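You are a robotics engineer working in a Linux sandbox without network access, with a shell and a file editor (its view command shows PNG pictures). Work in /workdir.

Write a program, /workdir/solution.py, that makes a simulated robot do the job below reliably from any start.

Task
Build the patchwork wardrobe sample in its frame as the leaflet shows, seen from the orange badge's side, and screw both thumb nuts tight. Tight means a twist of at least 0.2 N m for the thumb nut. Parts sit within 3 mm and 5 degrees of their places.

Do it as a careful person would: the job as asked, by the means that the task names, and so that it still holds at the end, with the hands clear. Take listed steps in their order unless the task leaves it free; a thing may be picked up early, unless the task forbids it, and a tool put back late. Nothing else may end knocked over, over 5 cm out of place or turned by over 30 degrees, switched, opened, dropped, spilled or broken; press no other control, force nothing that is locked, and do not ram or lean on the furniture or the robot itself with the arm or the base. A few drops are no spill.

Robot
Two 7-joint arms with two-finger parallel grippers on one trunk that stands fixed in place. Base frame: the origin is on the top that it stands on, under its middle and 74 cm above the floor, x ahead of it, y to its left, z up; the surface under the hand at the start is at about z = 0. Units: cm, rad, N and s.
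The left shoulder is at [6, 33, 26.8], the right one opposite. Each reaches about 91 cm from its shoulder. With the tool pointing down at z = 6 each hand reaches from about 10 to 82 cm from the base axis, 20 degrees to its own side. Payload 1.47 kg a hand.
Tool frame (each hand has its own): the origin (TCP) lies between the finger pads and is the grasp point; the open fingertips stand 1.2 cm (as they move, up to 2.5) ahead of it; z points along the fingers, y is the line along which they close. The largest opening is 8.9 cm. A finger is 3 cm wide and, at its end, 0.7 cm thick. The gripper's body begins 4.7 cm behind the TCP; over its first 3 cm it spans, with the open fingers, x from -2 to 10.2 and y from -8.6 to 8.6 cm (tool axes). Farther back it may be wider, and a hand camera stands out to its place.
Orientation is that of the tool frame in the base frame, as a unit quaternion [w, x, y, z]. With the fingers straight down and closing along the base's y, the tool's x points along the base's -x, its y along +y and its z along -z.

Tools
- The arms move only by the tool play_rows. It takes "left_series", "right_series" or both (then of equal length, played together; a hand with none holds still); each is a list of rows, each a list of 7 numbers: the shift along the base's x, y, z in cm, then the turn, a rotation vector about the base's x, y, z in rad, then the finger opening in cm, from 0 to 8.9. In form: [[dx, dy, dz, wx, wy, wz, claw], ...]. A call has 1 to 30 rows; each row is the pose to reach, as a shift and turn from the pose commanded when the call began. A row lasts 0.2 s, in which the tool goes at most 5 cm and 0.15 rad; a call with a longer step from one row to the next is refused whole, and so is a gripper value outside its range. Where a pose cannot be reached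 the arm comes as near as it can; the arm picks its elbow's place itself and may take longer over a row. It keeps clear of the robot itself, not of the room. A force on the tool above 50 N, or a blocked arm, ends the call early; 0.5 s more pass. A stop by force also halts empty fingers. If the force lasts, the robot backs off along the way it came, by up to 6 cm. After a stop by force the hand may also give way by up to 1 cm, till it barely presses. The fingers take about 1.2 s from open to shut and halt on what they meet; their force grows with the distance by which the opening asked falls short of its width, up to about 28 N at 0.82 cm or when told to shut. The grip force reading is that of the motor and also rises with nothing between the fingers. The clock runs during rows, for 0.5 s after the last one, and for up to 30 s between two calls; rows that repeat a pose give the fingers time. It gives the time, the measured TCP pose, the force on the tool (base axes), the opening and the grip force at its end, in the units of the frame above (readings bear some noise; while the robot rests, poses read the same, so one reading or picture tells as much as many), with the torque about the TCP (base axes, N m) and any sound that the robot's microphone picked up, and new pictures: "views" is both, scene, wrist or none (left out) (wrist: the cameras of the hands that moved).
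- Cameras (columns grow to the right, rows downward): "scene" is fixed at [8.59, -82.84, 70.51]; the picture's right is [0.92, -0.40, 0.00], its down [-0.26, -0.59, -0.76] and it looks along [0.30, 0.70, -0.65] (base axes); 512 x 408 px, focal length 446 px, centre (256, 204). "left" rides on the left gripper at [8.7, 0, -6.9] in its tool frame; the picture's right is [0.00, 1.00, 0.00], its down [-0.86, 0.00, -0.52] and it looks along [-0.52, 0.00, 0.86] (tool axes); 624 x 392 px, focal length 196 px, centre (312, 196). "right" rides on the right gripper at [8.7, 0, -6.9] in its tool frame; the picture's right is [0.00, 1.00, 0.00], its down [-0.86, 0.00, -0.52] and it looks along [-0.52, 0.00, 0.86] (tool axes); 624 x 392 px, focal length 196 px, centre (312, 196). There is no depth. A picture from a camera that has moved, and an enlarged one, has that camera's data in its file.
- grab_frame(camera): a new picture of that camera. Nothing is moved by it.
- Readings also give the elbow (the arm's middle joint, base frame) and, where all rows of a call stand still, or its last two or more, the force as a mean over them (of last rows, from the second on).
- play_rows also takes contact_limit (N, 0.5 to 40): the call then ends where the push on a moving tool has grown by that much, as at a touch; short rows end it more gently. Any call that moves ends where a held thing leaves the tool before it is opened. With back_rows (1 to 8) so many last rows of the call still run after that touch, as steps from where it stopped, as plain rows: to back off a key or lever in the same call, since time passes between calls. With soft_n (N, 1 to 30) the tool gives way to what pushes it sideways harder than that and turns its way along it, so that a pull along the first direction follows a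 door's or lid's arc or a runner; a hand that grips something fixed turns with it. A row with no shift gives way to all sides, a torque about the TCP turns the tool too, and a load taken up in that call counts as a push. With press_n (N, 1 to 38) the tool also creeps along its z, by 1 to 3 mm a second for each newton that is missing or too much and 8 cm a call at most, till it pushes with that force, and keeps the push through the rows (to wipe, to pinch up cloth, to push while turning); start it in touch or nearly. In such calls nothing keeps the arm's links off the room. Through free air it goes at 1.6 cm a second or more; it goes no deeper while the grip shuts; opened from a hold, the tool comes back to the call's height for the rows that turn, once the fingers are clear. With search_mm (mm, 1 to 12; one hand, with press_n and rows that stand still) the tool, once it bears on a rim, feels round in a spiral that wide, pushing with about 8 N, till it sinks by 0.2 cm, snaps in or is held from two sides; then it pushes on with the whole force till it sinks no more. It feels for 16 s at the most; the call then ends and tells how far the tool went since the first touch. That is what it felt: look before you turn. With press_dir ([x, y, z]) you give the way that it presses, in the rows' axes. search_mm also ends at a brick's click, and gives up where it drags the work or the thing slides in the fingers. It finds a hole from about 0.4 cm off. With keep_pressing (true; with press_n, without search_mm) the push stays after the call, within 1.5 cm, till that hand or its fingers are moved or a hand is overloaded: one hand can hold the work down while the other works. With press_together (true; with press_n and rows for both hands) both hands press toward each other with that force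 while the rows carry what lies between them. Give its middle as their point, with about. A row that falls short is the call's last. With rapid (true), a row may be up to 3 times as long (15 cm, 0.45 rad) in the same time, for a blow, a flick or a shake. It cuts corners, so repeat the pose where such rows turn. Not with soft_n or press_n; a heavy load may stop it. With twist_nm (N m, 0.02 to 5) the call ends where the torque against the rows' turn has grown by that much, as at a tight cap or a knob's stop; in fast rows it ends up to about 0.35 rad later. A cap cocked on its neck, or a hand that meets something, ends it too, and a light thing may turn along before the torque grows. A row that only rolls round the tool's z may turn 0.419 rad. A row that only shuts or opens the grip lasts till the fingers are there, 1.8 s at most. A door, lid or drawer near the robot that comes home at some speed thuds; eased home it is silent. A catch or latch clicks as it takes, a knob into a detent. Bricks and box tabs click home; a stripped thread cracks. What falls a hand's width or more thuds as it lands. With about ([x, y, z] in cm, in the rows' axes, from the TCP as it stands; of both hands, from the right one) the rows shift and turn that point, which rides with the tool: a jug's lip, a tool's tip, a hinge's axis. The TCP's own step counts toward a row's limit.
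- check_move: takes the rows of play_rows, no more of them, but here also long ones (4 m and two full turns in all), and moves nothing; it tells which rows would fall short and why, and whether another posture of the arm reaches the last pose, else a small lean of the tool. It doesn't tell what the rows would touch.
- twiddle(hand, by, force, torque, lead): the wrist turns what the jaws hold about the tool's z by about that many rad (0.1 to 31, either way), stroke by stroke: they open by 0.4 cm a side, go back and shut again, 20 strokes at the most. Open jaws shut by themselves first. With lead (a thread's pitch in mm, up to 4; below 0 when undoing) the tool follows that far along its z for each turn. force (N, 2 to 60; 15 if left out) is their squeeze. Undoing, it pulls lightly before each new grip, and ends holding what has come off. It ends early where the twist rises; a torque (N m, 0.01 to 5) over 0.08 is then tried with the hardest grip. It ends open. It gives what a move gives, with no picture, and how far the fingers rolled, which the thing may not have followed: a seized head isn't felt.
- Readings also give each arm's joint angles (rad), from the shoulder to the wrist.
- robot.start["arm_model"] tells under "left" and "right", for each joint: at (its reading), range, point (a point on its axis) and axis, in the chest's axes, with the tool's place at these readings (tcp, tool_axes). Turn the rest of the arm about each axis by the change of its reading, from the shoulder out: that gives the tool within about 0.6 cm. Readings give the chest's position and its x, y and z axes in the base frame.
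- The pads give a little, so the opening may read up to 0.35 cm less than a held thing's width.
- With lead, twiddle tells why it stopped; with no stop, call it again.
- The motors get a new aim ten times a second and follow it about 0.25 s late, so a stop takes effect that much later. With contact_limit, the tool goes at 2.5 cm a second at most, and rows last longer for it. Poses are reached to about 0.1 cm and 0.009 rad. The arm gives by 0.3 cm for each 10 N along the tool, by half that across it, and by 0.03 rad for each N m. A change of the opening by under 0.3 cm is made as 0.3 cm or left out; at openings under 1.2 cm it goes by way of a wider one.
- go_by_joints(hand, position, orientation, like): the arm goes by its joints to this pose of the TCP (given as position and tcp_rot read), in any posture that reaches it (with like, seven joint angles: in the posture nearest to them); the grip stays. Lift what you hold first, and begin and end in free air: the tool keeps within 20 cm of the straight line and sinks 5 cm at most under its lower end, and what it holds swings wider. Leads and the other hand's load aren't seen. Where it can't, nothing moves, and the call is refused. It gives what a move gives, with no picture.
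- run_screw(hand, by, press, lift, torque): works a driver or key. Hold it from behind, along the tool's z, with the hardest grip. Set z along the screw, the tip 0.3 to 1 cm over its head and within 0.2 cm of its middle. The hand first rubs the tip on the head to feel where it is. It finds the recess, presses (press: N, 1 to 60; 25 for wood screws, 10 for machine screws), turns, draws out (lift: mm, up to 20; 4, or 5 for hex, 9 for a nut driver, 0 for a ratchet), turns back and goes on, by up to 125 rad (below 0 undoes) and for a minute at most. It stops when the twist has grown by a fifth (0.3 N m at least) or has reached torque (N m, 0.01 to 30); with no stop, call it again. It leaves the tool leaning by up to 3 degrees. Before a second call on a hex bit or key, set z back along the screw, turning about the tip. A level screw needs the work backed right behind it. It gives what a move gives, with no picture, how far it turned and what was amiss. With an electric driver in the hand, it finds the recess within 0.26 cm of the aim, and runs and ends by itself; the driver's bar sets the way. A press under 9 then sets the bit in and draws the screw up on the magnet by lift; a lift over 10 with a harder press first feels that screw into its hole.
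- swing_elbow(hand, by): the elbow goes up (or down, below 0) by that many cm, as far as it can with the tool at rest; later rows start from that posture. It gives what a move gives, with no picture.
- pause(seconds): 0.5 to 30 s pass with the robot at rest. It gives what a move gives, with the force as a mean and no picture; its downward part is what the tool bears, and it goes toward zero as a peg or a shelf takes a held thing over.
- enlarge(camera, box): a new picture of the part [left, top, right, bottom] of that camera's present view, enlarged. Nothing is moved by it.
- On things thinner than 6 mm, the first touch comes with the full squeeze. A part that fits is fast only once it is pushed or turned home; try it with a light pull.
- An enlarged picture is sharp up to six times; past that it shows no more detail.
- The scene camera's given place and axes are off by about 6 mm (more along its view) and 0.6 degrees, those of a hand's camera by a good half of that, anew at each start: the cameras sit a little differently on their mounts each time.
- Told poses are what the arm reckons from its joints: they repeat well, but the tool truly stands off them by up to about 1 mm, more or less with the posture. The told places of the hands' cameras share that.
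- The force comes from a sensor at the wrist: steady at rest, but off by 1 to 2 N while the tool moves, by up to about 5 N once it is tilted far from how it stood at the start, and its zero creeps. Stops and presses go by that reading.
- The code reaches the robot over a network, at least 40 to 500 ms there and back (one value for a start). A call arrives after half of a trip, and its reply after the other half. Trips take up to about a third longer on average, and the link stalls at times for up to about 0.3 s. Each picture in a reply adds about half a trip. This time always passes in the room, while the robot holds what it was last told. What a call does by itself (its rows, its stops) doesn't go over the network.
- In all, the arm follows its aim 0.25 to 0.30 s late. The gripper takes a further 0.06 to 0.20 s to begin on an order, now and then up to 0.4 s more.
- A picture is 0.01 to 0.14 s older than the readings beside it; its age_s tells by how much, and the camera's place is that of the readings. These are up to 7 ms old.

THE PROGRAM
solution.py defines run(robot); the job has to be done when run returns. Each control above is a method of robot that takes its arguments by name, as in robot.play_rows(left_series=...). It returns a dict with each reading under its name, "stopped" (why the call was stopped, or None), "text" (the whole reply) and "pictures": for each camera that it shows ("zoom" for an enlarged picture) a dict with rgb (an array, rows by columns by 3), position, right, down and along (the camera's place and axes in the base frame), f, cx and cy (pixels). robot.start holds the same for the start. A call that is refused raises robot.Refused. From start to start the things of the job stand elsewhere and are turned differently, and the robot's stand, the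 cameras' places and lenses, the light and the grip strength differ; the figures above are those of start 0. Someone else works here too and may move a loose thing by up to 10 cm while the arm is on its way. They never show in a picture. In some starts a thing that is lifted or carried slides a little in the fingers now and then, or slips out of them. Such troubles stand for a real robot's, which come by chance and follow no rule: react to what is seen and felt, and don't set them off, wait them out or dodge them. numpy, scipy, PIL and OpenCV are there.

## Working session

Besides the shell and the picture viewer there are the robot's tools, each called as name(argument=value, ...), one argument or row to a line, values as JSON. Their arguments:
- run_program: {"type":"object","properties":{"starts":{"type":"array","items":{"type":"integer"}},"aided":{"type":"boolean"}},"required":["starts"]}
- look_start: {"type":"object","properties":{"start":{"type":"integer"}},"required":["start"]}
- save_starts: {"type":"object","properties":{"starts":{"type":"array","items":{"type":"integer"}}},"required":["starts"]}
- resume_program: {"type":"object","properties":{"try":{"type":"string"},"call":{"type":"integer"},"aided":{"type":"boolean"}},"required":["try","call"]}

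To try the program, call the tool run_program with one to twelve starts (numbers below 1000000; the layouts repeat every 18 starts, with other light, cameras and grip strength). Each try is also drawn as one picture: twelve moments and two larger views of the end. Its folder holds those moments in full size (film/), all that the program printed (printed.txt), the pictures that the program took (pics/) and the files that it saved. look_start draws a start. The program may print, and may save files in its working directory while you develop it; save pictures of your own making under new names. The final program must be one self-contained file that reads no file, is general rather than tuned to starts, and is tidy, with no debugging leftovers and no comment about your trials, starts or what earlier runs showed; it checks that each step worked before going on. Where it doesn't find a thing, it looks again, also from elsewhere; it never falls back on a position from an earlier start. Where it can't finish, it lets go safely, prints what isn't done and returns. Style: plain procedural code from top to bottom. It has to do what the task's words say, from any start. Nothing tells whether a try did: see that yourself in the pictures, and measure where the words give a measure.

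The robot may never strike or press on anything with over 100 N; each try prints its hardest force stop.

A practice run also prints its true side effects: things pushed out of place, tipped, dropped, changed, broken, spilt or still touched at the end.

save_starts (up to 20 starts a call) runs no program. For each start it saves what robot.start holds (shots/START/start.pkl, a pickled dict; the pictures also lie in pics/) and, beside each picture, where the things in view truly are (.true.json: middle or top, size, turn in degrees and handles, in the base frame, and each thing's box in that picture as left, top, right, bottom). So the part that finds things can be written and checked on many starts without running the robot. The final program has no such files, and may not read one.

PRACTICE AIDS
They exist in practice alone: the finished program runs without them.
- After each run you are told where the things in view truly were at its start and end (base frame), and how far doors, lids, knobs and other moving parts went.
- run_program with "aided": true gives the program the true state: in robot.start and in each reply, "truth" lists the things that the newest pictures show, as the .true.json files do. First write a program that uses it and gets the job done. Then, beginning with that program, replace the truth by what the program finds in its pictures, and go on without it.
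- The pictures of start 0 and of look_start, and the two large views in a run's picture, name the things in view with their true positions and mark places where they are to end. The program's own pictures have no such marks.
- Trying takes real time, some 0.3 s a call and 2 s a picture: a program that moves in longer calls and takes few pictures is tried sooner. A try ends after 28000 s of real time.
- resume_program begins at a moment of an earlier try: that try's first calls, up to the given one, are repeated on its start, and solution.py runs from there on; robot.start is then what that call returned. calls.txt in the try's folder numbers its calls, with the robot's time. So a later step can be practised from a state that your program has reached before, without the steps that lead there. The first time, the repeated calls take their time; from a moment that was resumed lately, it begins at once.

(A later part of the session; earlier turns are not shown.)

```bash
cd /workdir; cat src/h_handle.py src/i_build.py
```

```text
# ---------------------------------------------------------------- picking up and putting down

def measure_part(hand, part, turned):
    """Sets a part's pose by what the hovering hand sees of it."""
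    def outline(figures, picture):
        return placed(shape, figures[:3], figures[3])

    kind, shape, (position, axes) = part["kind"], part_top(part["kind"]), part["pose"]
    length, width, height = SIZE[kind]
    if part["rest"] == "fallen":
        pose, share = fit_pose(zoom_pictures(hand, corners_of(kind, part["pose"], 1.0)), kind, part["pose"], 0.3, 0.02)
        print("PART fallen", kind, (pose[0] - position).round(2), turn_vector(pose[1] @ axes.T).round(2), round(share, 2))  # DEV
        check(share > 0.35, f"the {kind} is not where it was seen")
        part["pose"] = pose
        return
    box = cube([0, 0, -height / 2 * (kind in BARS)], [min(length, 15) + 2, width + 2, height * (kind in BARS)])
    pictures = zoom_pictures(hand, posed(box, part["pose"]))
    if kind == "stile":
        guesses = [(STAND_FLOOR + height, "stand", quarter) for quarter in (0, np.pi / 2)]
    else:
        guesses = [(top, rest, 0) for _, top, rest in resting_ways(kind)]
    angle = np.arctan2(axes[1, 0], axes[0, 0]) + turned
    fits = [(*fit_outline(pictures, outline, [*position[:2], top, angle + quarter], [1, 1, 0.05, 0.1],
                          [(0.8, 0.25), *FINE], kind == "nut"), top, rest) for top, rest, quarter in guesses]
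    figures, share, top, rest = max(fits, key=lambda fit: fit[1] + 0.25 * (fit[3] == part["rest"]))
    print("PART", kind, (figures - [*position, angle]).round(2), np.round([f[1] for f in fits], 2), rest)  # DEV
    check(share > 0.6, f"the {kind} is not where it was seen")
    part.update(pose=(np.r_[figures[:2], top], turn((figures[3] - turned) * UP)), rest=rest)


def aim_at(plan):
    """Hovers over the plan's part and measures it; tells whether the plan still fits."""
    hand, before = plan["hand"], pick_pose(plan)
    state["claw"][hand] = plan["opening"]
    travel(hand, backed(before, HOVER))
    state["lost"] = plan["part"], before[0]
    measure_part(hand, plan["part"], plan["turned"])
    return np.linalg.norm(turn_vector(pick_pose(plan)[1] @ before[1].T)) < 0.3


def holds_part():
    held = state["held"]
    return abs(finger_gap(held["hand"]) - held["width"]) < 0.4


def check_grip():
    check(holds_part(), f"the {state['held']['part']['kind']} is not in the fingers")


def forget(part):
    state["parts"] = [other for other in state["parts"] if other is not part]


def pick_up(plan):
    """Takes the part and lifts it; notes how it should sit in the hand."""
    hand, part, pick = plan["hand"], plan["part"], pick_pose(plan)
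    move(hand, *backed(pick, 2 + GRIP_DEPTH[part["kind"]]))
    check(descend(hand, pick, 6.0)[0] < 0.3, f"the fingers met something on their way to the {part['kind']}")
    set_claw(hand, 0.0)
    state["held"] = dict(plan, pose=inverse(plan["holding"]))
    check_grip()
    forget(part)
    if part["rest"] == "stand":
        state["empty stands"].append(part["pose"])
    lifted = shifted(pick, 3.5 * UP)
    stopped = play(hand, straight([state["aim"][hand], lifted], 0.9) + straight([lifted, backed(pick, HOVER)], 2.5))
    check(not stopped, f"the {part['kind']} did not come up: {stopped}")


def descend(hand, pose, limit, beyond=0.0):
    """Feels its way down to a pose, slowly at the end; gives how far above it the tool stopped, and if by a touch."""
    near = shifted(pose, 0.5 * UP)
    poses = straight([state["aim"][hand], near], 0.5, 0.03) + straight([near, shifted(pose, -beyond * UP)], 0.13)
    stopped = play(hand, poses + poses[-1:], contact_limit=limit)
    print("  down", round(measured(hand)[0][2] - pose[0][2], 2), (measured(hand)[0] - pose[0])[:2].round(2), state["reply"][hand + "_wrist_force"], stopped and stopped[:70])  # DEV
    return measured(hand)[0][2] - pose[0][2], bool(stopped)


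def pictures_of_held(poses):
    """Enlarged pictures of the held part, with the tool in each of the poses."""
    held, pictures = state["held"], []
    hand, kind = held["hand"], held["part"]["kind"]
    length, width, height = SIZE[kind]
    boxes = [cube([0, 0, -height / 2 - 0.3], [min(length, 14) + 1, width + 1, height + 2])]
    if kind == "stile":
        boxes = [cube([0, 0, -0.8], [3, 3, 4.6]), cube([0, 0, -16], [3.5, 3, 10])]
    for pose in poses:
        stopped = move(hand, *pose) if np.linalg.norm(pose[0] - state["aim"][hand][0]) > 0.3 else None
        check(not stopped, f"the {kind} was stopped on its way: {stopped}")
        check_grip()
        pictures += [dict(picture, tool=measured(hand)) for box in boxes
                     for picture in zoom_pictures(hand, posed(box, compose(measured(hand), held["pose"])))]
    return pictures


def measure_held(poses):
    """Finds how the part sits between the fingers, where it may have slid or tipped; tells if it shows clearly."""
    def sitting(figures):
        return compose((figures[:3] + tip, turn(figures[3:])), shifted(held["pose"], -tip))

    def outline(figures, picture):
        return posed(shape, compose(picture["tool"], sitting(figures)))

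    def fit(slide, pitch, leeway):
        return fit_outline(pictures, outline, [0, 0, slide, 0, pitch, 0],
                           [0.4, 0.15, 0.06 * leeway, 0.008, 0.01 * leeway, 0.008], [(0.4, 0.25), *FINE], kind == "nut")

    held, tip = state["held"], 2.0 * UP
    kind, pictures = held["part"]["kind"], pictures_of_held(poses)
    shape = part_in_hand(kind)
    figures, share = fit(0, 0, 1)
    first = share  # DEV
    if share < 0.9:
        depth, tilt = FINGERTIP - held["pose"][0][2], 0.035 if kind == "stile" else 0.11
        fits = [fit(slide, step * tilt, 5) for slide in np.arange(depth - GRIP_DEPTH[kind], depth - 0.2, 0.45)
                for step in range(-3, 4)]
        figures, share = max([(figures, share + 0.1), *fits], key=lambda found: found[1])
    print("HELD", kind, figures.round(3), round(first, 2), round(share, 2))  # DEV
    if share > 0.7:
        held["pose"] = sitting(figures)
    return share > 0.7


def tool_for(pose):
    """The tool's pose that brings the held part to this pose."""
    return compose(pose, inverse(state["held"]["pose"]))


def carry(pose):
    """Takes the held part high over everything, until the tool is in this pose."""
    travel(state["held"]["hand"], pose, carrying_height(state["held"]))
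    check_grip()


def can_carry(*poses):
    hand = state["held"]["hand"]
    return can_follow(hand, route(hand, state["aim"][hand], poses[0], carrying_height(state["held"])) + list(poses))


def let_go(rise):
    """Opens the fingers and draws them back."""
    held, state["held"] = state["held"], None
    set_claw(held["hand"], held["opening"])
    move(held["hand"], *backed(state["aim"][held["hand"]], rise))


def lower_onto_table(poses):
    """Sets the held part down in the first of the poses that the hand gets to; gives that pose."""
    held = state["held"]
    pose = next((pose for pose in places_to_put(held, poses)
                 if can_carry(tool_for(shifted(pose, HOVER * UP)), tool_for(pose))), None)
    check(pose, f"there is no room to put the {held['part']['kind']} down")
    carry(tool_for(shifted(pose, HOVER * UP)))
    if held["by_top"] and abs(held["holding"][1][0, 2]) < 0.1:
        measure_held([state["aim"][held["hand"]]])
    move(held["hand"], *tool_for(shifted(pose, 4 * UP)))
    descend(held["hand"], tool_for(pose), 4.0, 0.3)
    check_grip()
    let_go(HOVER)
    return pose


def put_down(plan):
    """Stands the held part upright on a handy spot."""
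    pose = lower_onto_table(handy_poses(plan["part"], plan["step"]))
    state["parts"].append(dict(plan["part"], pose=pose, rest="table"))
    state["lost"] = None


# ---------------------------------------------------------------- building

LOWEST_IN_BAY = 11.0    # below this height of the TCP the camera would meet the stile
DIP = 0.17              # the tilt with which a bar's first end enters its groove


def measure_frame(hand, shape, box):
    """How far a piece of the frame, given in the frame's axes, is from where it is expected; and how well it shows."""
    def outline(figures, picture):
        return posed(shape, frame) + [*figures, 0]

    frame = in_frame(hand, [0, 0, 0])
    pictures = zoom_pictures(hand, posed(box, frame))
    figures, share = fit_outline(pictures, outline, [0, 0], [0.3, 0.3], [(0.4, 0.1), (0.1, 0.07), (0, 0.07)])
    print("FRAME", figures.round(2), round(share, 2))  # DEV
    return np.r_[figures, 0], share


def upright_shift(hand, number):
    """How far the top of a post (-3, 3) or stile (-1, 1) stands from where it is expected."""
    top = np.array([0, number * BAY_PITCH / 2, STILE_TOP])
    shape = post_top(np.sign(number)) if abs(number) == 3 else part_top("stile") + top
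    shift, share = measure_frame(hand, shape, cube(top, [3, 3, 1]))
    check(share > 0.5, "the top of an upright is not seen where it belongs")
    return shift


def camera_side(hand, seat):
    """1 if the camera stands out to the frame's left when a part is in this seat, -1 if to its right."""
    return round(seat[1][:, 0] @ heading(state["frame"][hand][1] + np.pi / 2))


def true_seat(plan):
    """Measures the held part and, from just beside the frame, where its seat really is."""
    hand, seat, (kind, _, bay) = plan["hand"], plan["seat"], plan["step"]
    poses = before_seat(plan, seat)
    check(measure_held(poses) or measure_held(poses), f"the {kind} is not seen clearly in the hand")
    if kind == "stile":
        shift, share = measure_frame(hand, frame_base(), cube([0, bay * BAY_PITCH / 2, SILL], [4, 5, 0]))
    elif kind == "nut":
        top = np.array([0, 1.5 * BAY_PITCH * bay, STUD_TOP])
        shift, share = measure_frame(hand, ring(*top, 0.21), cube(top, [2, 2, 2]))
    else:
        shift, share = upright_shift(hand, 2 * bay + camera_side(hand, seat)), 1.0
    return shifted(seat, shift * (share > 0.45))


def feel_in(find_seat, rise, step):
    """Lowers the held part from this high onto its seat; where it misses, measures again and tries round about."""
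    hand, kind = state["held"]["hand"], state["held"]["part"]["kind"]
    near, far = ([step * size * heading(angle) for angle in np.arange(count) * 2 * np.pi / count]
                 for size, count in ((1, 6), (1.8, 10)))
    for shifts in ([0], [0, *near[::2]], [0, *near[1::2]], far[::2], far[1::2]):
        seat = find_seat()
        for shift in shifts:
            settle(hand, tool_for(shifted(seat, shift + rise * UP)))
            above = state["aim"][hand]
            touched = play(hand, straight([above, shifted(above, -(rise + 0.6) * UP)], 0.2), contact_limit=5.0)
            left = measured(hand)[0][2] - tool_for(seat)[0][2]
            print("  feel", np.round(shift, 2), round(left, 2), state["reply"][hand + "_wrist_force"], bool(touched))  # DEV
            check_grip()
            if touched and abs(left) < 0.35:
                return
            move(hand, *above)
        move(hand, *shifted(above, 2 * UP))
    raise Trouble(f"the {kind} did not go home")


def slide_in(seat):
    """Dips a bar's end under the camera into its groove, pushes it home there, levels the bar and slides it down."""
    def dipped(gap, height, tilt):
        axes = seat[1] @ turn([0, tilt, 0])
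        return tool_for((web - gap * along + height * UP - axes @ corner, axes))

    hand, kind = state["held"]["hand"], state["held"]["part"]["kind"]
    along, corner = seat[1][:, 0], np.array([SIZE[kind][0] / 2, 0, -SIZE[kind][2]])
    web = seat[0] * [1, 1, 0] + 5.56 * along
    home = tool_for(seat)
    short = max(LOWEST_IN_BAY - home[0][2], 0)
    move(hand, *dipped(0.2, STUD_TOP + 0.3, DIP))
    check_grip()
    dip = (straight([state["aim"][hand], dipped(0.2, 21.0, DIP)], 0.5)
           + straight([dipped(0.2, 21.0, DIP), dipped(0.2, 19.9, DIP)], 0.2))
    level = straight([dip[-1], dipped(-0.04, 19.9, 0.07), dipped(-0.07, 19.9, 0), dipped(0.06, 19.3, 0)], 0.2, 0.02)
    stopped = play(hand, dip, contact_limit=5.0) or play(hand, level, contact_limit=15.0)
    print("  level", state["reply"][hand + "_wrist_force"], stopped)  # DEV
    check(not stopped, f"the {kind} did not enter its grooves")
    left, _ = descend(hand, shifted(home, short * UP), 8.0, 0 if short else 0.25)
    check(left < 0.3, f"the {kind} stuck on its way down")


def tighten(hand, seat):
    """Lets go of the nut on its stud, takes it anew and turns it until the wrist feels it tight."""
    centre, opening = compose(measured(hand), state["held"]["pose"])[0], state["held"]["opening"]
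    let_go(0)
    height = seat[0][2] + FINGERTIP - GRIP_DEPTH["nut"]
    settle(hand, (np.r_[centre[:2], height], pointing_down(lean_and_bearing(measured(hand)[1])[1])))
    for _ in range(5):
        state["reply"] = robot.twiddle(hand=hand, by=31.0, force=15.0, torque=0.3, lead=1.0)
        state["aim"][hand], state["claw"][hand] = measured(hand), opening
        print("  twiddle", state["reply"]["stopped"], measured(hand)[0], state["reply"]["text"][-36:].split())  # DEV
        if state["reply"]["stopped"]:
            break
    tight = "torque asked for" in (state["reply"]["stopped"] or "") and measured(hand)[0][2] < height - 0.3
    move(hand, *backed(state["aim"][hand], HOVER))
    check(tight, "the nut did not come tight on the rail")


def is_seated(hand, kind, seat):
    """Looks from the side whether a part's top edges lie as low as they should."""
    def outline(figures, picture):
        return posed(edges, shifted(seat, figures[0] * UP))

    half, width = min(SIZE[kind][0] / 2 - 1.5, 9), SIZE[kind][1]
    edges = np.concatenate([strokes([[-0.3 * half, y, 0], [half, y, 0]], 0.5) for y in (-width / 2, width / 2)])
    position, axes = state["aim"][hand]
    above = np.r_[position[:2], max(position[2], 28.0)]
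    beside = np.r_[compose(seat, grip_on(kind)["holding"])[0][:2], 28.0] - 6 * heading(state["frame"][hand][1])
    play(hand, straight([(position, axes), (above, axes), (beside, seat[1] @ pointing_down(0))], 2.5))
    pictures = zoom_pictures(hand, posed(cube([0.35 * half, 0, 0], [1.3 * half + 1, width + 2, 1]), seat))
    (rise,), share = fit_outline(pictures, outline, [0], [0.3], [(0.15, 0.1), (0, 0.1)])
    print("SEATED", round(rise, 2), round(share, 2))  # DEV
    return share > 0.6 and abs(rise) < 0.5


def press_down(hand, kind, seat):
    """Pushes a bar that may have stuck in its grooves down with the shut fingers."""
    position, axes = compose(seat, backed((0.8 * heading(0), pointing_down(0)), FINGERTIP))
    state["claw"][hand] = 0.0
    move(hand, np.r_[state["aim"][hand][0][:2], 32.0])
    move(hand, np.r_[position[:2], 32.0], axes)
    descend(hand, (np.r_[position[:2], max(position[2], LOWEST_IN_BAY)], axes), 12.0, 0.2)
    move(hand, np.r_[position[:2], 32.0])
    state["claw"][hand] = grip_on(kind)["opening"]


def set_in(plan):
    """Brings the held part into its seat in the frame."""
    hand, seat, (kind, _, bay) = plan["hand"], plan["seat"], plan["step"]
    carry(before_seat(plan, seat)[0])
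    if kind == "nut":
        feel_in(lambda: true_seat(plan), 1.2, 0.11)
        tighten(hand, seat)
    elif kind == "stile":
        feel_in(lambda: true_seat(plan), 2.7, 0.13)
        let_go(HOVER)
        upright_shift(hand, bay)
    elif kind == "rail":
        feel_in(lambda: true_seat(plan), STUD_TOP - POST_TOP + 0.4, 0.13)
        let_go(0)
        check(is_seated(hand, kind, seat), "the rail does not lie on the posts")
    else:
        seat = true_seat(plan)
        try:
            slide_in(seat)
        except Trouble:
            if holds_part():
                raise
        let_go(0)
        if not is_seated(hand, kind, seat):
            press_down(hand, kind, seat)
            check(is_seated(hand, kind, seat), f"the {kind} is not in its seat")
    state["done"].append(plan["step"])
    state["seated"].append((kind, seat))
    state["lost"] = None
```

```bash
cd /workdir; cat src/k_lost.py src/m_right.py
```

```text
# ---------------------------------------------------------------- finding a part that fell or was moved

VOXEL = 0.4


def new_in(picture, old, part):
    """How surely each pixel shows something of the part's hue that the old picture from the same place does not."""
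    corners = np.float32([[100, 100], [500, 100], [500, 300], [100, 300]])
    before = project(old, np.array([on_plane(picture, pixel, 1.0) for pixel in corners]))
    warp = cv2.getPerspectiveTransform(np.float32(before - 0.5), corners - 0.5)
    then = cv2.warpPerspective(old["rgb"], warp, old["rgb"].shape[1::-1], borderMode=cv2.BORDER_REPLICATE)
    then, now = (cv2.GaussianBlur(np.log(rgb.astype(np.float32) + 10), (0, 0), 0.8) - state["table"][picture["hand"]]
                 for rgb in (then, picture["rgb"]))
    for kind, colour, pose in state["first parts"]:
        corners = corners_of(kind, pose, 0.3)
        if (kind, colour) == (part["kind"], part["colour"]) and view_of(picture, corners)[1].any():
            cv2.fillConvexPoly(then, cv2.convexHull(np.int32(project(picture, corners))), (0, 0, 0))
    mix = np.float32([[1, -1, 0], [0, 1, -1], [0, 0.35, 0]]).T
    change = np.min([np.linalg.norm((now - np.roll(then, (x, y), (0, 1))) @ mix, axis=2)
                     for x in (-1, 0, 1) for y in (-1, 0, 1)], axis=0)
    usual, spread = COLOURS[part["colour"]]
    odd = np.linalg.norm((now @ mix[:, :2] - usual[:2]) / spread[:2], axis=2)
    return np.float32(np.clip(17 * change - 0.6, 0, 1) * ~looks_bare(now) * np.clip(1.6 - 0.4 * odd, 0.2, 1))


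def newly_filled(pictures, part, corner, counts):
    """For a block of space, the share of the views in which each cell lies in line with something new."""
    cells = np.float32(corner + VOXEL * np.indices(counts).reshape(3, counts[0] * counts[1], -1).transpose(1, 2, 0))
    total, weights = np.zeros(cells.shape[:2]), np.full(cells.shape[:2], 0.2)
    for picture, old in zip(pictures, state["first pictures"]):
        pixels, weight = view_of(picture, cells)
        if weight.max() > 0.1:
            total += weight * sample(new_in(picture, old, part), pixels)[..., 0]
            weights += weight
    for kind, pose in state["seated"] + [(known["kind"], known["pose"]) for known in state["parts"]]:
        local = posed(cells, inverse(pose)) + SIZE[kind][2] / 2 * UP
        total[(np.abs(local) < np.add(SIZE[kind], 1.0) / 2).all(-1)] = 0
    return (total / weights).reshape(counts)


def likely_poses(kind, filled, corner):
    """The poses in which a part's box best covers the newly filled space, each with a score."""
    def rate(middles, turns):
        cells = (middles[:, None] + points @ turns.as_matrix().transpose(0, 2, 1) - corner) / VOXEL
        return ndimage.map_coordinates(filled, cells.transpose(2, 0, 1), order=1) @ weights

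    size, chance = np.array(SIZE[kind]), np.random.default_rng(0)
    inside = np.stack(np.meshgrid(*(np.linspace(0.2 - s / 2, s / 2 - 0.2, min(int(s / 1.5) + 2, 9)) for s in size)), -1)
    inside = inside.reshape(-1, 3)
    outside = np.concatenate([inside[inside[:, i] * s == inside[:, i].max()] + s * 1.2 * np.eye(3)[i]
                              for i in range(3) for s in (-1, 1)])
    points = np.concatenate([inside, outside])
    weights = np.r_[np.full(len(inside), 1 / len(inside)), np.full(len(outside), -0.5 / len(outside))]
    odds = ndimage.gaussian_filter(filled, 1.0).ravel() ** 5 + 1e-12
    middles = corner + VOXEL * np.transpose(np.unravel_index(chance.choice(len(odds), 20000, p=odds / odds.sum()), filled.shape))
    turns = (Rotation.from_rotvec(chance.normal(size=(20000, 3)) * [0.2, 0.2, 0])
             * Rotation.from_rotvec(chance.uniform(-np.pi, np.pi, (20000, 1)) * UP) * FACES[chance.integers(24, size=20000)])
    scores = rate(middles, turns)
    for step in np.geomspace(0.8, 0.05, 80):
        best = np.argsort(-scores)[:int(300 + 3000 * step ** 2)]
        middles, turns, scores = middles[best], turns[best], scores[best]
        moved = middles + step * chance.normal(size=middles.shape) * 0.6
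        turned = turns * Rotation.from_rotvec(step * chance.normal(size=middles.shape) / (np.roll(size, 1) + np.roll(size, 2)) * 2)
        tried = rate(moved, turned)
        better = tried > scores
        middles[better], scores = moved[better], np.maximum(tried, scores)
        turns = Rotation.from_quat(np.where(better[:, None], turned.as_quat(), turns.as_quat()))
    found = []
    for i in np.argsort(-scores):
        pose = compose((middles[i], turns[i].as_matrix()), (size[2] / 2 * UP, np.eye(3)))
        if all(unlike(kind, pose, other) > 0.6 for _, other in found):
            found.append((scores[i], pose))
    return found


def unlike(kind, pose, other):
    """How far a part's corners in one pose lie from the nearest of those in another."""
    return np.linalg.norm(corners_of(kind, pose)[:, None] - corners_of(kind, other), axis=2).min(1).max()


def fit_pose(pictures, kind, pose, shift, tilt):
    """Fits a part's whole pose, known to about this shift and tilt, to pictures; also gives how well it fits."""
    def moved(figures):
        return middle + figures[:3] + turn(figures[3:]) @ (pose[0] - middle), turn(figures[3:]) @ pose[1]

    middle = corners_of(kind, pose).mean(0)
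    views = [dict(view, shape=part_seen_from(kind, (view["position"] - pose[0]) @ pose[1])) for view in pictures]
    figures, share = fit_outline(views, lambda figures, view: posed(view["shape"], moved(figures)), np.zeros(6),
                                 [shift] * 3 + [tilt] * 3, [(shift, 0.3), (0.2, 0.2), *FINE])
    return moved(figures), share


def turned_ways(kind, pose):
    """The poses that fill about the same space as this one, but show otherwise."""
    size = np.array(SIZE[kind])
    middle, found = pose[0] - size[2] / 2 * pose[1][:, 2], {}
    for face in FACES.as_matrix().round():
        if np.abs(np.abs(face @ size) - size).max() < 1.0:
            axes = pose[1] @ face
            found[(*np.abs(face @ size), *(face[:, 2] * (kind in ("stile", "nut"))))] = middle + size[2] / 2 * axes[:, 2], axes
    return list(found.values())




def close_pictures(corners):
    """Enlarged pictures of a place from four sides."""
    middle = corners.mean(0)
    hand = min(HANDS, key=lambda hand: abs(polar(hand, middle)[0] - 42))
    park(OTHER[hand])
    relax(hand)
    pictures = []
    for roll in (-2.1, -0.7, 0.7, 2.1):
        pose = viewpoint(hand, middle, polar(hand, middle)[1] + roll, 41.0)
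        if can_follow(hand, route(hand, state["aim"][hand], pose, 33.0)):
            travel(hand, pose)
            pictures += zoom_pictures(hand, corners)
    return pictures


def noted(part, pose):
    """The part's record for a pose in which it was found."""
    kind, height = part["kind"], SIZE[part["kind"]][2]
    if kind not in ("stile", "nut") and pose[1][2, 2] < 0:
        pose = compose(pose, (-height * UP, turn([np.pi, 0, 0])))
    rest, floor = ("stand", STAND_FLOOR) if kind == "stile" else ("table", 0.0)
    if pose[1][2, 2] < np.cos(0.08) or abs(pose[0][2] - height - floor) > 0.2:
        return dict(part, pose=pose, rest="fallen")
    return dict(part, pose=(pose[0], turn(shortest_turn(pose[1][:, 2], UP)) @ pose[1]), rest=rest)


def search(part, near):
    """Looks for a part round the place where it was lost, then farther off; tells whether it was found."""
    kind, pictures = part["kind"], look_round(state["first shift"])
    map_table(pictures)
    for half in (24.0, 50.0):
        corner = np.r_[near[:2] - half, 0]
        filled = newly_filled(pictures, part, corner, (int(2 * half / VOXEL),) * 2 + (int(22 / VOXEL),))
        guesses = [pose for score, pose in likely_poses(kind, filled, corner) if score > 0.3]
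        for _ in range(3):
            if guesses:
                beside = [unlike(kind, pose, guesses[0]) < 2.5 for pose in guesses]
                views = close_pictures(corners_of(kind, guesses[0], 1.5))
                pose, share = best_fit(views, kind, list(compress(guesses, beside))[:8])
                print("! SEARCH", kind, corners_of(kind, pose).mean(0).round(1), pose[1][2].round(2), round(share, 2))  # DEV
                if share > 0.5:
                    state["parts"].append(noted(part, pose))
                    return True
                guesses = list(compress(guesses, np.logical_not(beside)))
    return False


def best_fit(pictures, kind, guesses):
    fits = [fit_pose(pictures, kind, way, 0.5, 0.15) for pose in guesses for way in turned_ways(kind, pose)]
    return max(fits, key=lambda fit: fit[1])


# ---------------------------------------------------------------- setting a fallen part upright again

def grips_on_fallen(part, leans):
    """Grips over whichever faces of a part look up, at several places along them."""
    kind, grips = part["kind"], []
    for face in FACES.as_matrix().round():
        length, width, _ = np.abs(SIZE[kind] @ face)
        if (part["pose"][1] @ face)[2, 2] > 0.5 and (2 < width if kind == "nut" else width < 7.5):
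            offsets = (0, 2.3, -2.3, 3.8, -3.8) if length > 10 else (0,)
            grips += [grip_on(kind, offset - 1.2 * np.sin(2 * lean) * (kind == "nut"), lean, 0, face, shallow)
                      for offset in offsets for lean in leans for shallow in (0, 0.3)]
    return grips


def meetings(way, step):
    """How the other hand can take a part over by its top: its grip, and the part's pose in the air; the best first."""
    giver, taker, kind = way["hand"], OTHER[way["hand"]], step[0]
    giving, found = posed(hand_shape(way["opening"]), way["holding"]), []
    faces = [np.diag(signs) for signs in ([1, 1, 1], [-1, -1, 1], [1, -1, -1], [-1, 1, -1])]
    for face, offset in product(faces[:2], [0]) if kind == "stile" else product(faces, [1.2, -1.2, 2.3, -2.3]):
        grip = grip_on(kind, offset, face=face)
        one, other = way["holding"][1][:, 2], grip["holding"][1][:, 2]
        room = min(cdist(giving, posed(hand_shape(grip["opening"]), backed(grip["holding"], back))).min()
                   for back in (0, 3, 6))
        if abs(one @ other) > 0.6 or room < 1.2:
            continue
        across, down = ((one + s * other) / np.linalg.norm(one + s * other) for s in (-1, 1))
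        for yaw, place in product((0, 0.4, -0.4), ([28, 0, 36], [36, 0, 38])):
            side = heading(yaw - SIDE[giver] * np.pi / 2)
            axes = np.column_stack([side, -UP, np.cross(side, -UP)]) @ [across, down, np.cross(across, down)]
            pose = place - axes @ (way["holding"][0] + grip["holding"][0]) / 2, axes
            tools = (giver, compose(pose, way["holding"])), (taker, compose(pose, grip["holding"]))
            if all(in_reach(hand, *tool) for hand, tool in tools):
                cost = sum(strain(hand, tool) + 0.1 * wrist_roll(hand, *tool) ** 2 for hand, tool in tools)
                taken = dict(grip_on(kind, offset), hand=taker, part=way["part"], step=step)
                found.append((cost + 2 / min(room, 3) + grip["cost"], grip, taken, pose))
    return [option[1:] for option in sorted(found, key=lambda option: option[0])]


def stile_seats(way):
    """The free sockets that a hand can bring a stile to, each with its step."""
    return [(step, seat) for step in next_steps() for seat in seats(way["hand"], step)
            if all(in_reach(way["hand"], *pose) for pose in before_seat(way, seat))]


def plan_hand_over(step, part):
    """A plan to take a lying part as it lies and to pass it to the other hand, or None."""
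    grips = [grip for grip in grips_on_fallen(part, (0, 0.3, -0.3)) if step[0] != "nut" and not grip["by_top"]]
    for way in ways_to_take(part, grips)[:30]:
        options = meetings(way, step)
        if options and (step[0] != "stile" or stile_seats(options[0][1])) and can_take(way):
            return dict(way, step=step, then=hand_over)
    return None


def hand_over(plan):
    """Holds the part up for the other hand, which takes it by its top and brings it on."""
    giver, taker, kind = plan["hand"], OTHER[plan["hand"]], plan["step"][0]
    relax(taker)
    for grip, taken, pose in meetings(plan, plan["step"]):
        take = compose(pose, grip["holding"])
        if can_carry(tool_for(pose)):
            carry(tool_for(pose))
            if can_follow(taker, route(taker, state["aim"][taker], backed(take, HOVER), 33.0) + [take]):
                break
    else:
        raise Trouble("the hands cannot meet")
    state["claw"][taker] = grip["opening"] + 0.6
    travel(taker, backed(take, HOVER))
    check_grip()
    pictures, tip = zoom_pictures(taker, corners_of(kind, pose, 1.5)), backed(measured(giver), 0.5 - FINGERTIP)
    sags = [compose(compose(tip, (0 * UP, turn([0, sag, 0]))), compose(inverse(tip), pose))
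            for sag in (0, 0.1, -0.1, 0.2, -0.2)]
    fits = [fit_pose(pictures, kind, guess, 0.5, 0.04) for guess in sags]
    seen, share = max(fits, key=lambda fit: fit[1])
    print("! OVER", kind, ((seen[0] - pose[0]) @ pose[1]).round(2), turn_vector(pose[1].T @ seen[1]).round(2), np.round([f[1] for f in fits], 2))  # DEV
    check(share > 0.4, f"the {kind} is not seen clearly in the other hand")
    take = compose(seen, grip["holding"])
    move(taker, *backed(take, 1.5 + GRIP_DEPTH[kind]))
    stopped = move(taker, *take, step=0.4, rest=1, contact_limit=6.0) or set_claw(taker, 0.0)
    print("  over", stopped, state["reply"][taker + "_wrist_force"], state["reply"][giver + "_wrist_force"], finger_gap(taker))  # DEV
    if stopped or abs(finger_gap(taker) - grip["width"]) > 0.4:
        set_claw(taker, grip["opening"] + 0.6)
        move(taker, *backed(take, HOVER))
        raise Trouble(f"the {taker} hand did not get hold of the {kind}")
    let_go(HOVER)
    state["held"] = dict(taken, pose=inverse(taken["holding"]))
    park(giver)
    if kind == "stile":
        for step, seat in stile_seats(taken):
            if can_carry(*before_seat(taken, seat)):
                return set_in(dict(taken, step=step, seat=seat))
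        raise Trouble("the stile cannot be brought to a socket")
    return put_down(taken)


def laid_axes(way, lean=0.0):
    """The held part's axes when the tool leans by that much."""
    return turn([0, lean, 0]) @ pointing_down(0) @ way["holding"][1].T


def lay_down(plan):
    """Lays the held part on a handy spot; a nut is tipped as far toward upright as the hand can lean."""
    leans = sorted((0, 0.3, -0.3, 0.55, -0.55, 0.8, -0.8, 1.0, -1.0), key=lambda lean: -laid_axes(plan, lean)[2, 2])
    if plan["part"]["kind"] != "nut":
        leans = [max(leans, key=lambda lean: np.abs(laid_axes(plan, lean)[2]).max())]
    poses = (pose for lean in leans for pose in islice(free_poses(plan["part"], laid_axes(plan, lean)), 150))
    pose = lower_onto_table(poses)
    state["lost"] = plan["part"], pose[0]


def plan_lay_down(step, part):
    """A plan to take a fallen part in any way and to lay it on a handy spot, or None."""
    def rank(way):
        return way["cost"] - 8 * (step[0] == "nut") * max(laid_axes(way, lean)[2, 2] for lean in (0.55, -1.0))

    leans = (0, 0.3, -0.3, 0.55, -0.55) + (0.8, -0.8) * (step[0] == "nut")
    ways = sorted(ways_to_take(part, grips_on_fallen(part, leans)), key=rank)
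    return next((dict(way, step=step, then=lay_down) for way in ways if can_take(way)), None)


def drag_out(part):
    """Presses on a fallen part that the fingers cannot get round and draws it toward open table."""
    kind, boxes, options = part["kind"], obstacles(part), []
    points, size = posed(part_shape(kind), part["pose"]), np.array(SIZE[kind])
    face = max(FACES.as_matrix(), key=lambda face: (part["pose"][1] @ face)[2, 2])
    spots = [points.mean(0) + part["pose"][1] @ (face @ [*shift, 0.5] * size)
             for shift in ((0, 0), (0.3, 0), (-0.3, 0), (0, 0.3), (0, -0.3))]
    check(spots[0][2] < 12, f"the {kind} lies out of the fingers' reach")
    pulls = sorted(7.0 * np.array([heading(angle) for angle in np.arange(12) * np.pi / 6]), key=lambda pull: -(
        min(clearance(points + share * pull + 0.7 * UP, boxes) for share in (0.4, 0.7, 1)).clip(-2, 1)
        + 0.3 * open_table(points + pull).mean()))
    for hand, number, bearing, lean in product(HANDS, range(5), np.arange(8) * np.pi / 4, (0, 0.4, -0.4)):
        axes = pointing_down(bearing) @ turn([0, lean, 0])
        pose = backed((spots[number] + 1.5 * abs(np.sin(lean)) * UP - 1.5 * np.sign(lean) * np.cos(lean) * heading(bearing),
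                       axes), FINGERTIP)
        cost = cost_to_reach(hand, pose, 0.0, boxes) + cost_of_failures(hand, pose) + abs(lean) + (number > 0)
        options += [(cost + rank + cost_to_reach(hand, shifted(pose, pull), 0.0, boxes), hand, pose, pull)
                    for rank, pull in enumerate(pulls[:3]) if cost < np.inf]
    for cost, hand, pose, pull in sorted(options, key=lambda option: option[0]):
        park(OTHER[hand])
        if cost < np.inf and can_follow(hand, route(hand, state["aim"][hand], backed(pose, HOVER), 33.0)
                                        + [pose, shifted(pose, pull)]):
            break
    else:
        raise Trouble(f"the {kind} lies out of the fingers' reach")
    print("! DRAG", kind, hand, pose[0].round(1), pull.round(1), round(cost, 1))  # DEV
    state["claw"][hand], state["lost"] = 0.0, (part, pose[0] + pull)
    state["failed"].append((hand, pose))
    travel(hand, backed(pose, HOVER))
    move(hand, *backed(pose, 2.0))
    descend(hand, pose, 3.0, 0.6)
    move(hand, state["aim"][hand][0] + pull, step=0.3, press_n=5.0, press_dir=[0.0, 0.0, -1.0])
    move(hand, *backed(measured(hand), HOVER))
```

```bash
cd /workdir; cat src/w_run.py src/x_dev.py; cat t14.py mkresume.py build.sh
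```

```text
# ---------------------------------------------------------------- the job

def get_ready():
    """Notes the start, and brings both hands up with their wrists away from their stops."""
    start = robot.start
    state.update({"reply": start, "held": None, "lost": None, "surveys": 0, "surveyed": False, "done": [], "seated": [],
                  "failed": [], "parts": [], "empty stands": [], "frame": {}, "aim": {}, "claw": {}, "mount": {}, "lens": {}})
    for hand in HANDS:
        state["aim"][hand], state["claw"][hand], state["mount"][hand] = measured(hand), WIDE_OPEN, np.zeros(6)
        state["lens"][hand] = {key: start["pictures"][hand][key] for key in ("f", "cx", "cy")}
    for hand in HANDS:
        position, axes = state["aim"][hand]
        move(hand, np.r_[position[:2], 38.0], turn(-0.4 * SIDE[hand] * start[hand + "_joint angles"][6] * UP) @ axes)


def steps_left():
    left = [step for steps in LEAFLET for step in steps]
    for step in state["done"]:
        left.remove(step)
    return left


def next_steps():
    """What is left to do of the leaflet's first unfinished step."""
    done = len(state["done"])
    for steps in LEAFLET:
        if done < len(steps):
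            return [step for step in steps if step not in state["done"][len(state["done"]) - done:]]
        done -= len(steps)
    return []


def survey():
    """Looks over the table, each time from other places, for the frame and the parts that are still to go in."""
    shift = 0.12 * (state["surveys"] % 3)
    state["surveys"] += 1
    pictures = look_round(shift)
    badge = find_badge(pictures)
    check(badge or len(state["frame"]) == 2, "the badge was not found")
    if badge and (len(state["frame"]) < 2 or np.linalg.norm(in_frame("right", [-3, 0, 0])[0][:2] - badge[:2]) > 2):
        for hand in HANDS[::-1]:
            calibrate(hand, badge, pictures)
    map_table(pictures)
    missing = find_parts(pictures, [step[:2] for step in steps_left()])
    print("SURVEY missing", missing, [(p["kind"], round(float(p["score"]), 2)) for p in state["parts"][-3:]])  # DEV
    if "first pictures" not in state:
        state["first pictures"], state["first shift"] = pictures, shift
        state["first parts"] = [(part["kind"], part["colour"], part["pose"]) for part in state["parts"]]
    state["surveyed"] = True


def find_lost():
    (part, near), state["lost"] = state["lost"], None
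    forget(part)
    if not search(part, near):
        state["surveyed"] = False
        raise Trouble(f"the {part['kind']} was not found again")


def make_plan(steps):
    """The simplest plan that brings a part of these steps nearer to its seat, or None."""
    plan = plan_direct(steps)
    for planner, step in product((plan_detour, plan_hand_over, plan_lay_down), steps):
        for part in parts_for(step):
            if plan is None and (planner is plan_detour or part["rest"] == "fallen"):
                plan = planner(step, part)
    return plan


def do_one(steps):
    """Brings one part of these steps into the frame, or at least into a handier place."""
    for hand in HANDS:
        relax(hand)
    plan = make_plan(steps)
    if plan is None:
        parts = [part for step in steps for part in parts_for(step) if part["rest"] != "stand"]
        state["surveyed"] = bool(parts)
        check(parts, "no part for the next step was found")
        drag_out(parts[0])
        return
    print("!" * (plan["part"]["rest"] == "fallen") + "PLAN", plan["step"], plan["hand"], plan["part"]["pose"][0].round(1), round(plan["cost"], 1), plan["then"].__name__, state["reply"]["time"])  # DEV
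    state["failed"].append((plan["hand"], pick_pose(plan)))
    if aim_at(plan):
        pick_up(plan)
        plan["then"](plan)
    else:
        state["lost"] = None
    state["failed"].pop()


def draw_up():
    """After a mishap: takes the hands straight up, with what they hold clear of the grooves."""
    held = state["held"]
    if held and state["lost"]:
        state["lost"] = held["part"], measured(held["hand"])[0]
    for hand in HANDS:
        position, _ = state["aim"][hand]
        hang = SIZE[held["part"]["kind"]][2] if held and held["part"]["kind"] in BARS else 0
        move(hand, position + max(min(28.5 + hang, highest(polar(hand, position)[0])) - position[2], 0) * UP)


def set_aside():
    """Frees the hand after a mishap: a stile goes into an empty stand, anything else onto the table."""
    def find_stand():
        carry(tool_for(shifted(stand, 8 * UP)))
        measure_held([state["aim"][held["hand"]]])
        return stand

    held = state["held"]
    park(OTHER[held["hand"]])
    if not holds_part():
        let_go(0)
    elif not held["by_top"]:
        lay_down(held)
    elif held["part"]["kind"] != "stile":
        put_down(held)
    else:
        stands = [(number, compose(pose, (0 * UP, turn(turned * UP))))
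                  for number, pose in enumerate(state["empty stands"]) for turned in (0, np.pi)]
        stands = [(number, pose) for number, pose in stands
                  if in_reach(held["hand"], *tool_for(pose)) and can_carry(tool_for(shifted(pose, 8 * UP)), tool_for(pose))]
        check(stands, "no empty stand is in reach")
        number, stand = stands[-1]
        feel_in(find_stand, 3.5, 0.15)
        let_go(HOVER)
        state["parts"].append(dict(held["part"], pose=state["empty stands"].pop(number), rest="stand"))
        state["lost"] = None


def run(the_robot):
    global robot
    robot = the_robot
    get_ready()
    mishaps = 0
    for _ in range(80):
        if not next_steps() or mishaps > 5:
            break
        try:
            if state["held"]:
                set_aside()
            elif state["lost"]:
                find_lost()
            elif not state["surveyed"]:
                survey()
            else:
                do_one(next_steps())
        except (Trouble, robot.Refused) as trouble:
            print("Mishap:", trouble)
            mishaps += 1
            draw_up()
    for hand in HANDS:
        park(hand)
    print("left", len(steps_left()), steps_left()[:2])


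# ---- DEV harness
import pickle, copy, traceback
np.set_printoptions(suppress=True, linewidth=200)
LOG, SHOTS, TEXT, BRIEF, HOOK = [], [], [], [], []


class Counting:
    def __init__(self, r):
        self.r, self.n, self.start, self.Refused = r, 0, r.start, r.Refused

    def __getattr__(self, name):
        def call(**k):
            self.n += 1
            reply = getattr(self.r, name)(**k)
            for key, p in (reply.get("pictures") or {}).items():
                p["file"] = f"{self.n:03d}_{key}"
            return reply
        return call


def _slim(x):
    if isinstance(x, dict):
        return {k: _slim(v) for k, v in x.items() if k not in ("rgb", "pictures", "choices", "then")}
    if isinstance(x, (list, tuple)):
        return type(x)(_slim(v) for v in x)
    return x


def _state(full=False):
    return _slim({k: v for k, v in state.items() if full or k not in ("free spots", "bare", "room", "first pictures")})


_print, _run, _zoom, _get_ready = print, run, zoom_pictures, get_ready


def print(*a, end="\n"):
    line = " ".join(str(x) for x in a)
    TEXT.append(f"[{robot.n}] " + line + end)
    if line.startswith(("Mishap", "left", "Trace", "Not done", "Done", "!")) or line.startswith("SURVEY missing [("):
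        BRIEF.append(f"[{robot.n}] " + line[:1100 if line.startswith("Trace") else 130])


def zoom_pictures(*a, **k):
    pictures = _zoom(*a, **k)
    SHOTS.append((_slim(pictures), {"reply": _slim(state["reply"])}))
    return pictures


def _logged(f, tag=None, full=False):
    def g(*a):
        entry = dict(tag=tag or f.__name__, args=_slim(a), call=robot.n, state=_state(full))
        if f.__name__ in ("find_parts", "newly_filled", "best_fit"):
            entry["pictures"] = entry["args"][0]
        n = len(SHOTS)
        try:
            return f(*a)
        finally:
            if not full:
                entry["shots"] = SHOTS[n:]
            LOG.append(entry)
    g.__name__ = f.__name__
    return g


measure_part, measure_held, measure_frame, is_seated, hand_over, best_fit = map(_logged, (measure_part, measure_held, measure_frame, is_seated, hand_over, best_fit))
find_parts, newly_filled = _logged(find_parts, None, True), _logged(newly_filled, None, True)
do_one, find_lost, set_aside = (_logged(f, "step", True) for f in (do_one, find_lost, set_aside))


def get_ready():
    if robot.start["time"] < 1:
        return _get_ready()
    saved = pickle.load(open("/workdir/resume.pkl", "rb"))
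    state.update(saved["state"])
    robot.n = saved["call"]
    for hook in HOOK:
        hook()


def run(r):
    try:
        _run(Counting(r))
    except SystemExit:
        pass
    except Exception:
        print("Trace", traceback.format_exc()[-1000:])
    open("dev.txt", "w").write("".join(TEXT))
    _print("\n".join(BRIEF))
    LOG.sort(key=lambda e: e["call"])
    pickle.dump(LOG, open("log.pkl", "wb"))
from ov import *
# offline: detection + planning on logged surveys
import tdev; tdev.can_take=lambda *a:True
for run in sys.argv[1:]:
    t=time.time(); d,L=getlog(run); e=[e for e in L if e['tag']=='find_parts'][0]; state.update(e['state']); state.update(failed=[],seated=[])
    f=f'/tmp/v{run}.pkl'
    if glob.glob(f): state.update(pickle.load(open(f,'rb')))
    else:
        P=[withrgb(d,p) for p in e['pictures']]; map_table(P)
        print('miss',find_parts(P,[x[:2] for g in LEAFLET for x in g]))
        pickle.dump({k:state[k] for k in ('parts','easel','free spots','room','bare','table')},open(f,'wb'))
    txt=f"{run[4:]} spots {len(state['free spots'])}:"
    while next_steps():
        p=make_plan(next_steps())
        if not p: txt+=f" FAIL{next_steps()}"; break
        part,step=p['part'],p['step']; forget(part)
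        if 'seat' in p:
            txt+=f" {step[0][:2]}{p['hand'][0].upper()}{p['cost']:.1f}"+'~'*(p['opening']>3.3 and step[0] in BARS)
            state['done'].append(step)
            if step[0]=='stile': state['empty stands'].append(part['pose'])
        else:
            pose=next(places_to_put(p,handy_poses(part,step)))
            txt+=f" [{part['kind']}{part['pose'][0][:2].round()}->{pose[0][:2].round()} {p['hand'][0]} {np.arcsin(p['holding'][1][0,2]):.2f} {p['cost']:.1f}]"
            state['parts'].append(dict(part,pose=pose,rest='table'))
    print(txt,round(time.time()-t))
# mkresume.py RUN [CALL]
from ov import *
d,L=getlog(sys.argv[1]); S=[e for e in L if e['tag']=='step']
if len(sys.argv)<3: print([e['call'] for e in S])
else:
    e=[e for e in S if e['call']==int(sys.argv[2])][0]; st=e['state']
    if 'path' not in st['first pictures'][0]:
        st['first pictures']=[x for x in L if x['tag']=='find_parts'][0]['pictures']
    st['first pictures']=[withrgb(d,p) for p in st['first pictures']]
    pickle.dump(dict(call=e['call'],state=st),open('/workdir/resume.pkl','wb')); print(len(st['done']),'done')
#!/bin/bash
# build.sh [extra file]  : concatenates the sources
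cd /workdir; cat src/[a-w]_*.py $1 > solution.py; python3 -m pyflakes solution.py 2>/dev/null; python3 -c "import ast;ast.parse(open('solution.py').read())"
```

```bash
cd /workdir; sed -i "s/'~'\*(p\['opening'\]>3.3 and step\[0\] in BARS)/'~'*bool(p['opening']>3.3 and step[0] in BARS)/" t14.py; cat ov.py tdev.py; ./build.sh src/x_dev.py; timeout 560 python3 t14.py 021_start45 021_start49 019_start37 019_start38 2>&1 | tail -20
```

```text
from tdev import *
def getlog(run):
    d=glob.glob(f'/workdir/runs/{run}*')[0]; L=pickle.load(open(d+'/log.pkl','rb'))
    fs=sorted([f for f in glob.glob(d+'/pics/*.json') if 'true' not in f],key=lambda f:int(f.split('/')[-1].split('_')[0]))
    K=np.array([[*j['position'],*j['right'],j['cx']/50,j['cy']/50,j['f']/50] for j in (json.load(open(f)) for f in fs)]); at=0
    ps=[p for e in L for p in e.get('pictures',[])+[q for s,_ in e.get('shots',[]) for q in s]]; seen={}
    for p in sorted(ps,key=lambda p:int(p['file'].split('_')[0])):
        if p['file'] not in seen:
            e=np.abs(K-[*p['position'],*p['right'],p['cx']/50,p['cy']/50,p['f']/50]).sum(1)[at:]
            at+=int(np.flatnonzero(e<max(e.min(),0)+1e-3)[0]) if e.min()>2e-3 else int(np.flatnonzero(e<2e-3)[0]); seen[p['file']]=fs[at][:-4]+'png'; at=min(at+1,len(fs)-1)
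        p['path']=seen[p['file']]
    return d,L
def withrgb(d,p): return dict(p,rgb=cv2.imread(p['path'])[...,::-1].copy())
import sys,time,glob,numpy as np
np.set_printoptions(suppress=True,linewidth=200)
from ds import *
for f in sorted(glob.glob('/workdir/src/[a-w]_*.py')): exec(compile(open(f).read(),f,'exec'))
def draw(p,ends,k=1,col=(0,255,0),im=None):
    if im is None: im=cv2.resize(p['rgb'].copy(),None,fx=k,fy=k,interpolation=cv2.INTER_CUBIC)
    for e in ends:
        m=e.mean(0); e=m+(e-m)*0.6
        uv=np.clip((e*k-0.5)*16,-1e6,1e6).astype(int); cv2.line(im,tuple(uv[0]),tuple(uv[1]),col,1,cv2.LINE_AA,4)
    return im
def truth(s):
    T={}
    for f in glob.glob(f'/workdir/shots/{s%18}/pics/*.true.json'):
        for t in json.load(open(f))['things']: T[(t['name'],*t['centre'])]=t
    return list(T.values())
start45 spots 236: stL0.7 stR1.0 taL0.9 meL1.3 meR1.2 stR0.8 stR0.9 stL1.0 taL1.6 meL2.2 [low[20. 42.]->[44.  1.] l -0.35 1.8] loR0.8 stL1.1 stR1.4 stL1.6 loR1.3 taL1.4 [low[ 9. 25.]->[41.  1.] r -0.35 1.6] loR1.0 raL1.1 nuL0.7 nuL1.2 16
miss []
start49 spots 330: stL0.7 stL0.8 taL0.9 meL1.1 meL0.8 stL0.8 stL0.8 stL1.6 loL0.9 taL1.0 meL1.9 stR1.1 [strip[24. 39.]->[26.  5.] r 0.35 1.6] stL0.8 [strip[14. 47.]->[26.  5.] l -0.35 1.6] stL0.9 loL0.8 taL0.9 loL1.5 raL1.8 nuR0.9 [nut[19. 34.]->[26.  5.] r 0.00 0.8] nuL0.7 22
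miss []
start37 spots 343: stL0.7 stR1.0 taL1.2 meR1.3 meR1.1 stL0.8 stL0.8 stR0.8 loL1.1 taR1.5 meL2.4 stR0.8 stR2.8~ [strip[  1. -16.]->[20.  4.] l -0.35 1.4] stR0.8 loR0.8 loR1.0 taL1.6 raL1.8 nuR0.8 [nut[18. 44.]->[20.  4.] l -0.35 1.5] nuL0.8 20
miss []
start38 spots 357: stR0.7 stR0.8 taR0.9 meR1.0 meR0.8 stR0.9 stL1.1 stR1.9 taR1.0 loR1.1 meR1.9 stL1.4 [strip[ 46. -49.]->[17. -0.] r 0.35 1.8] stR0.9 [strip[ 10. -43.]->[17. -0.] r 0.85 2.7] stR0.9 loR0.9 taR0.9 loR0.9 raR1.5 nuR0.7 nuR0.7 17
```

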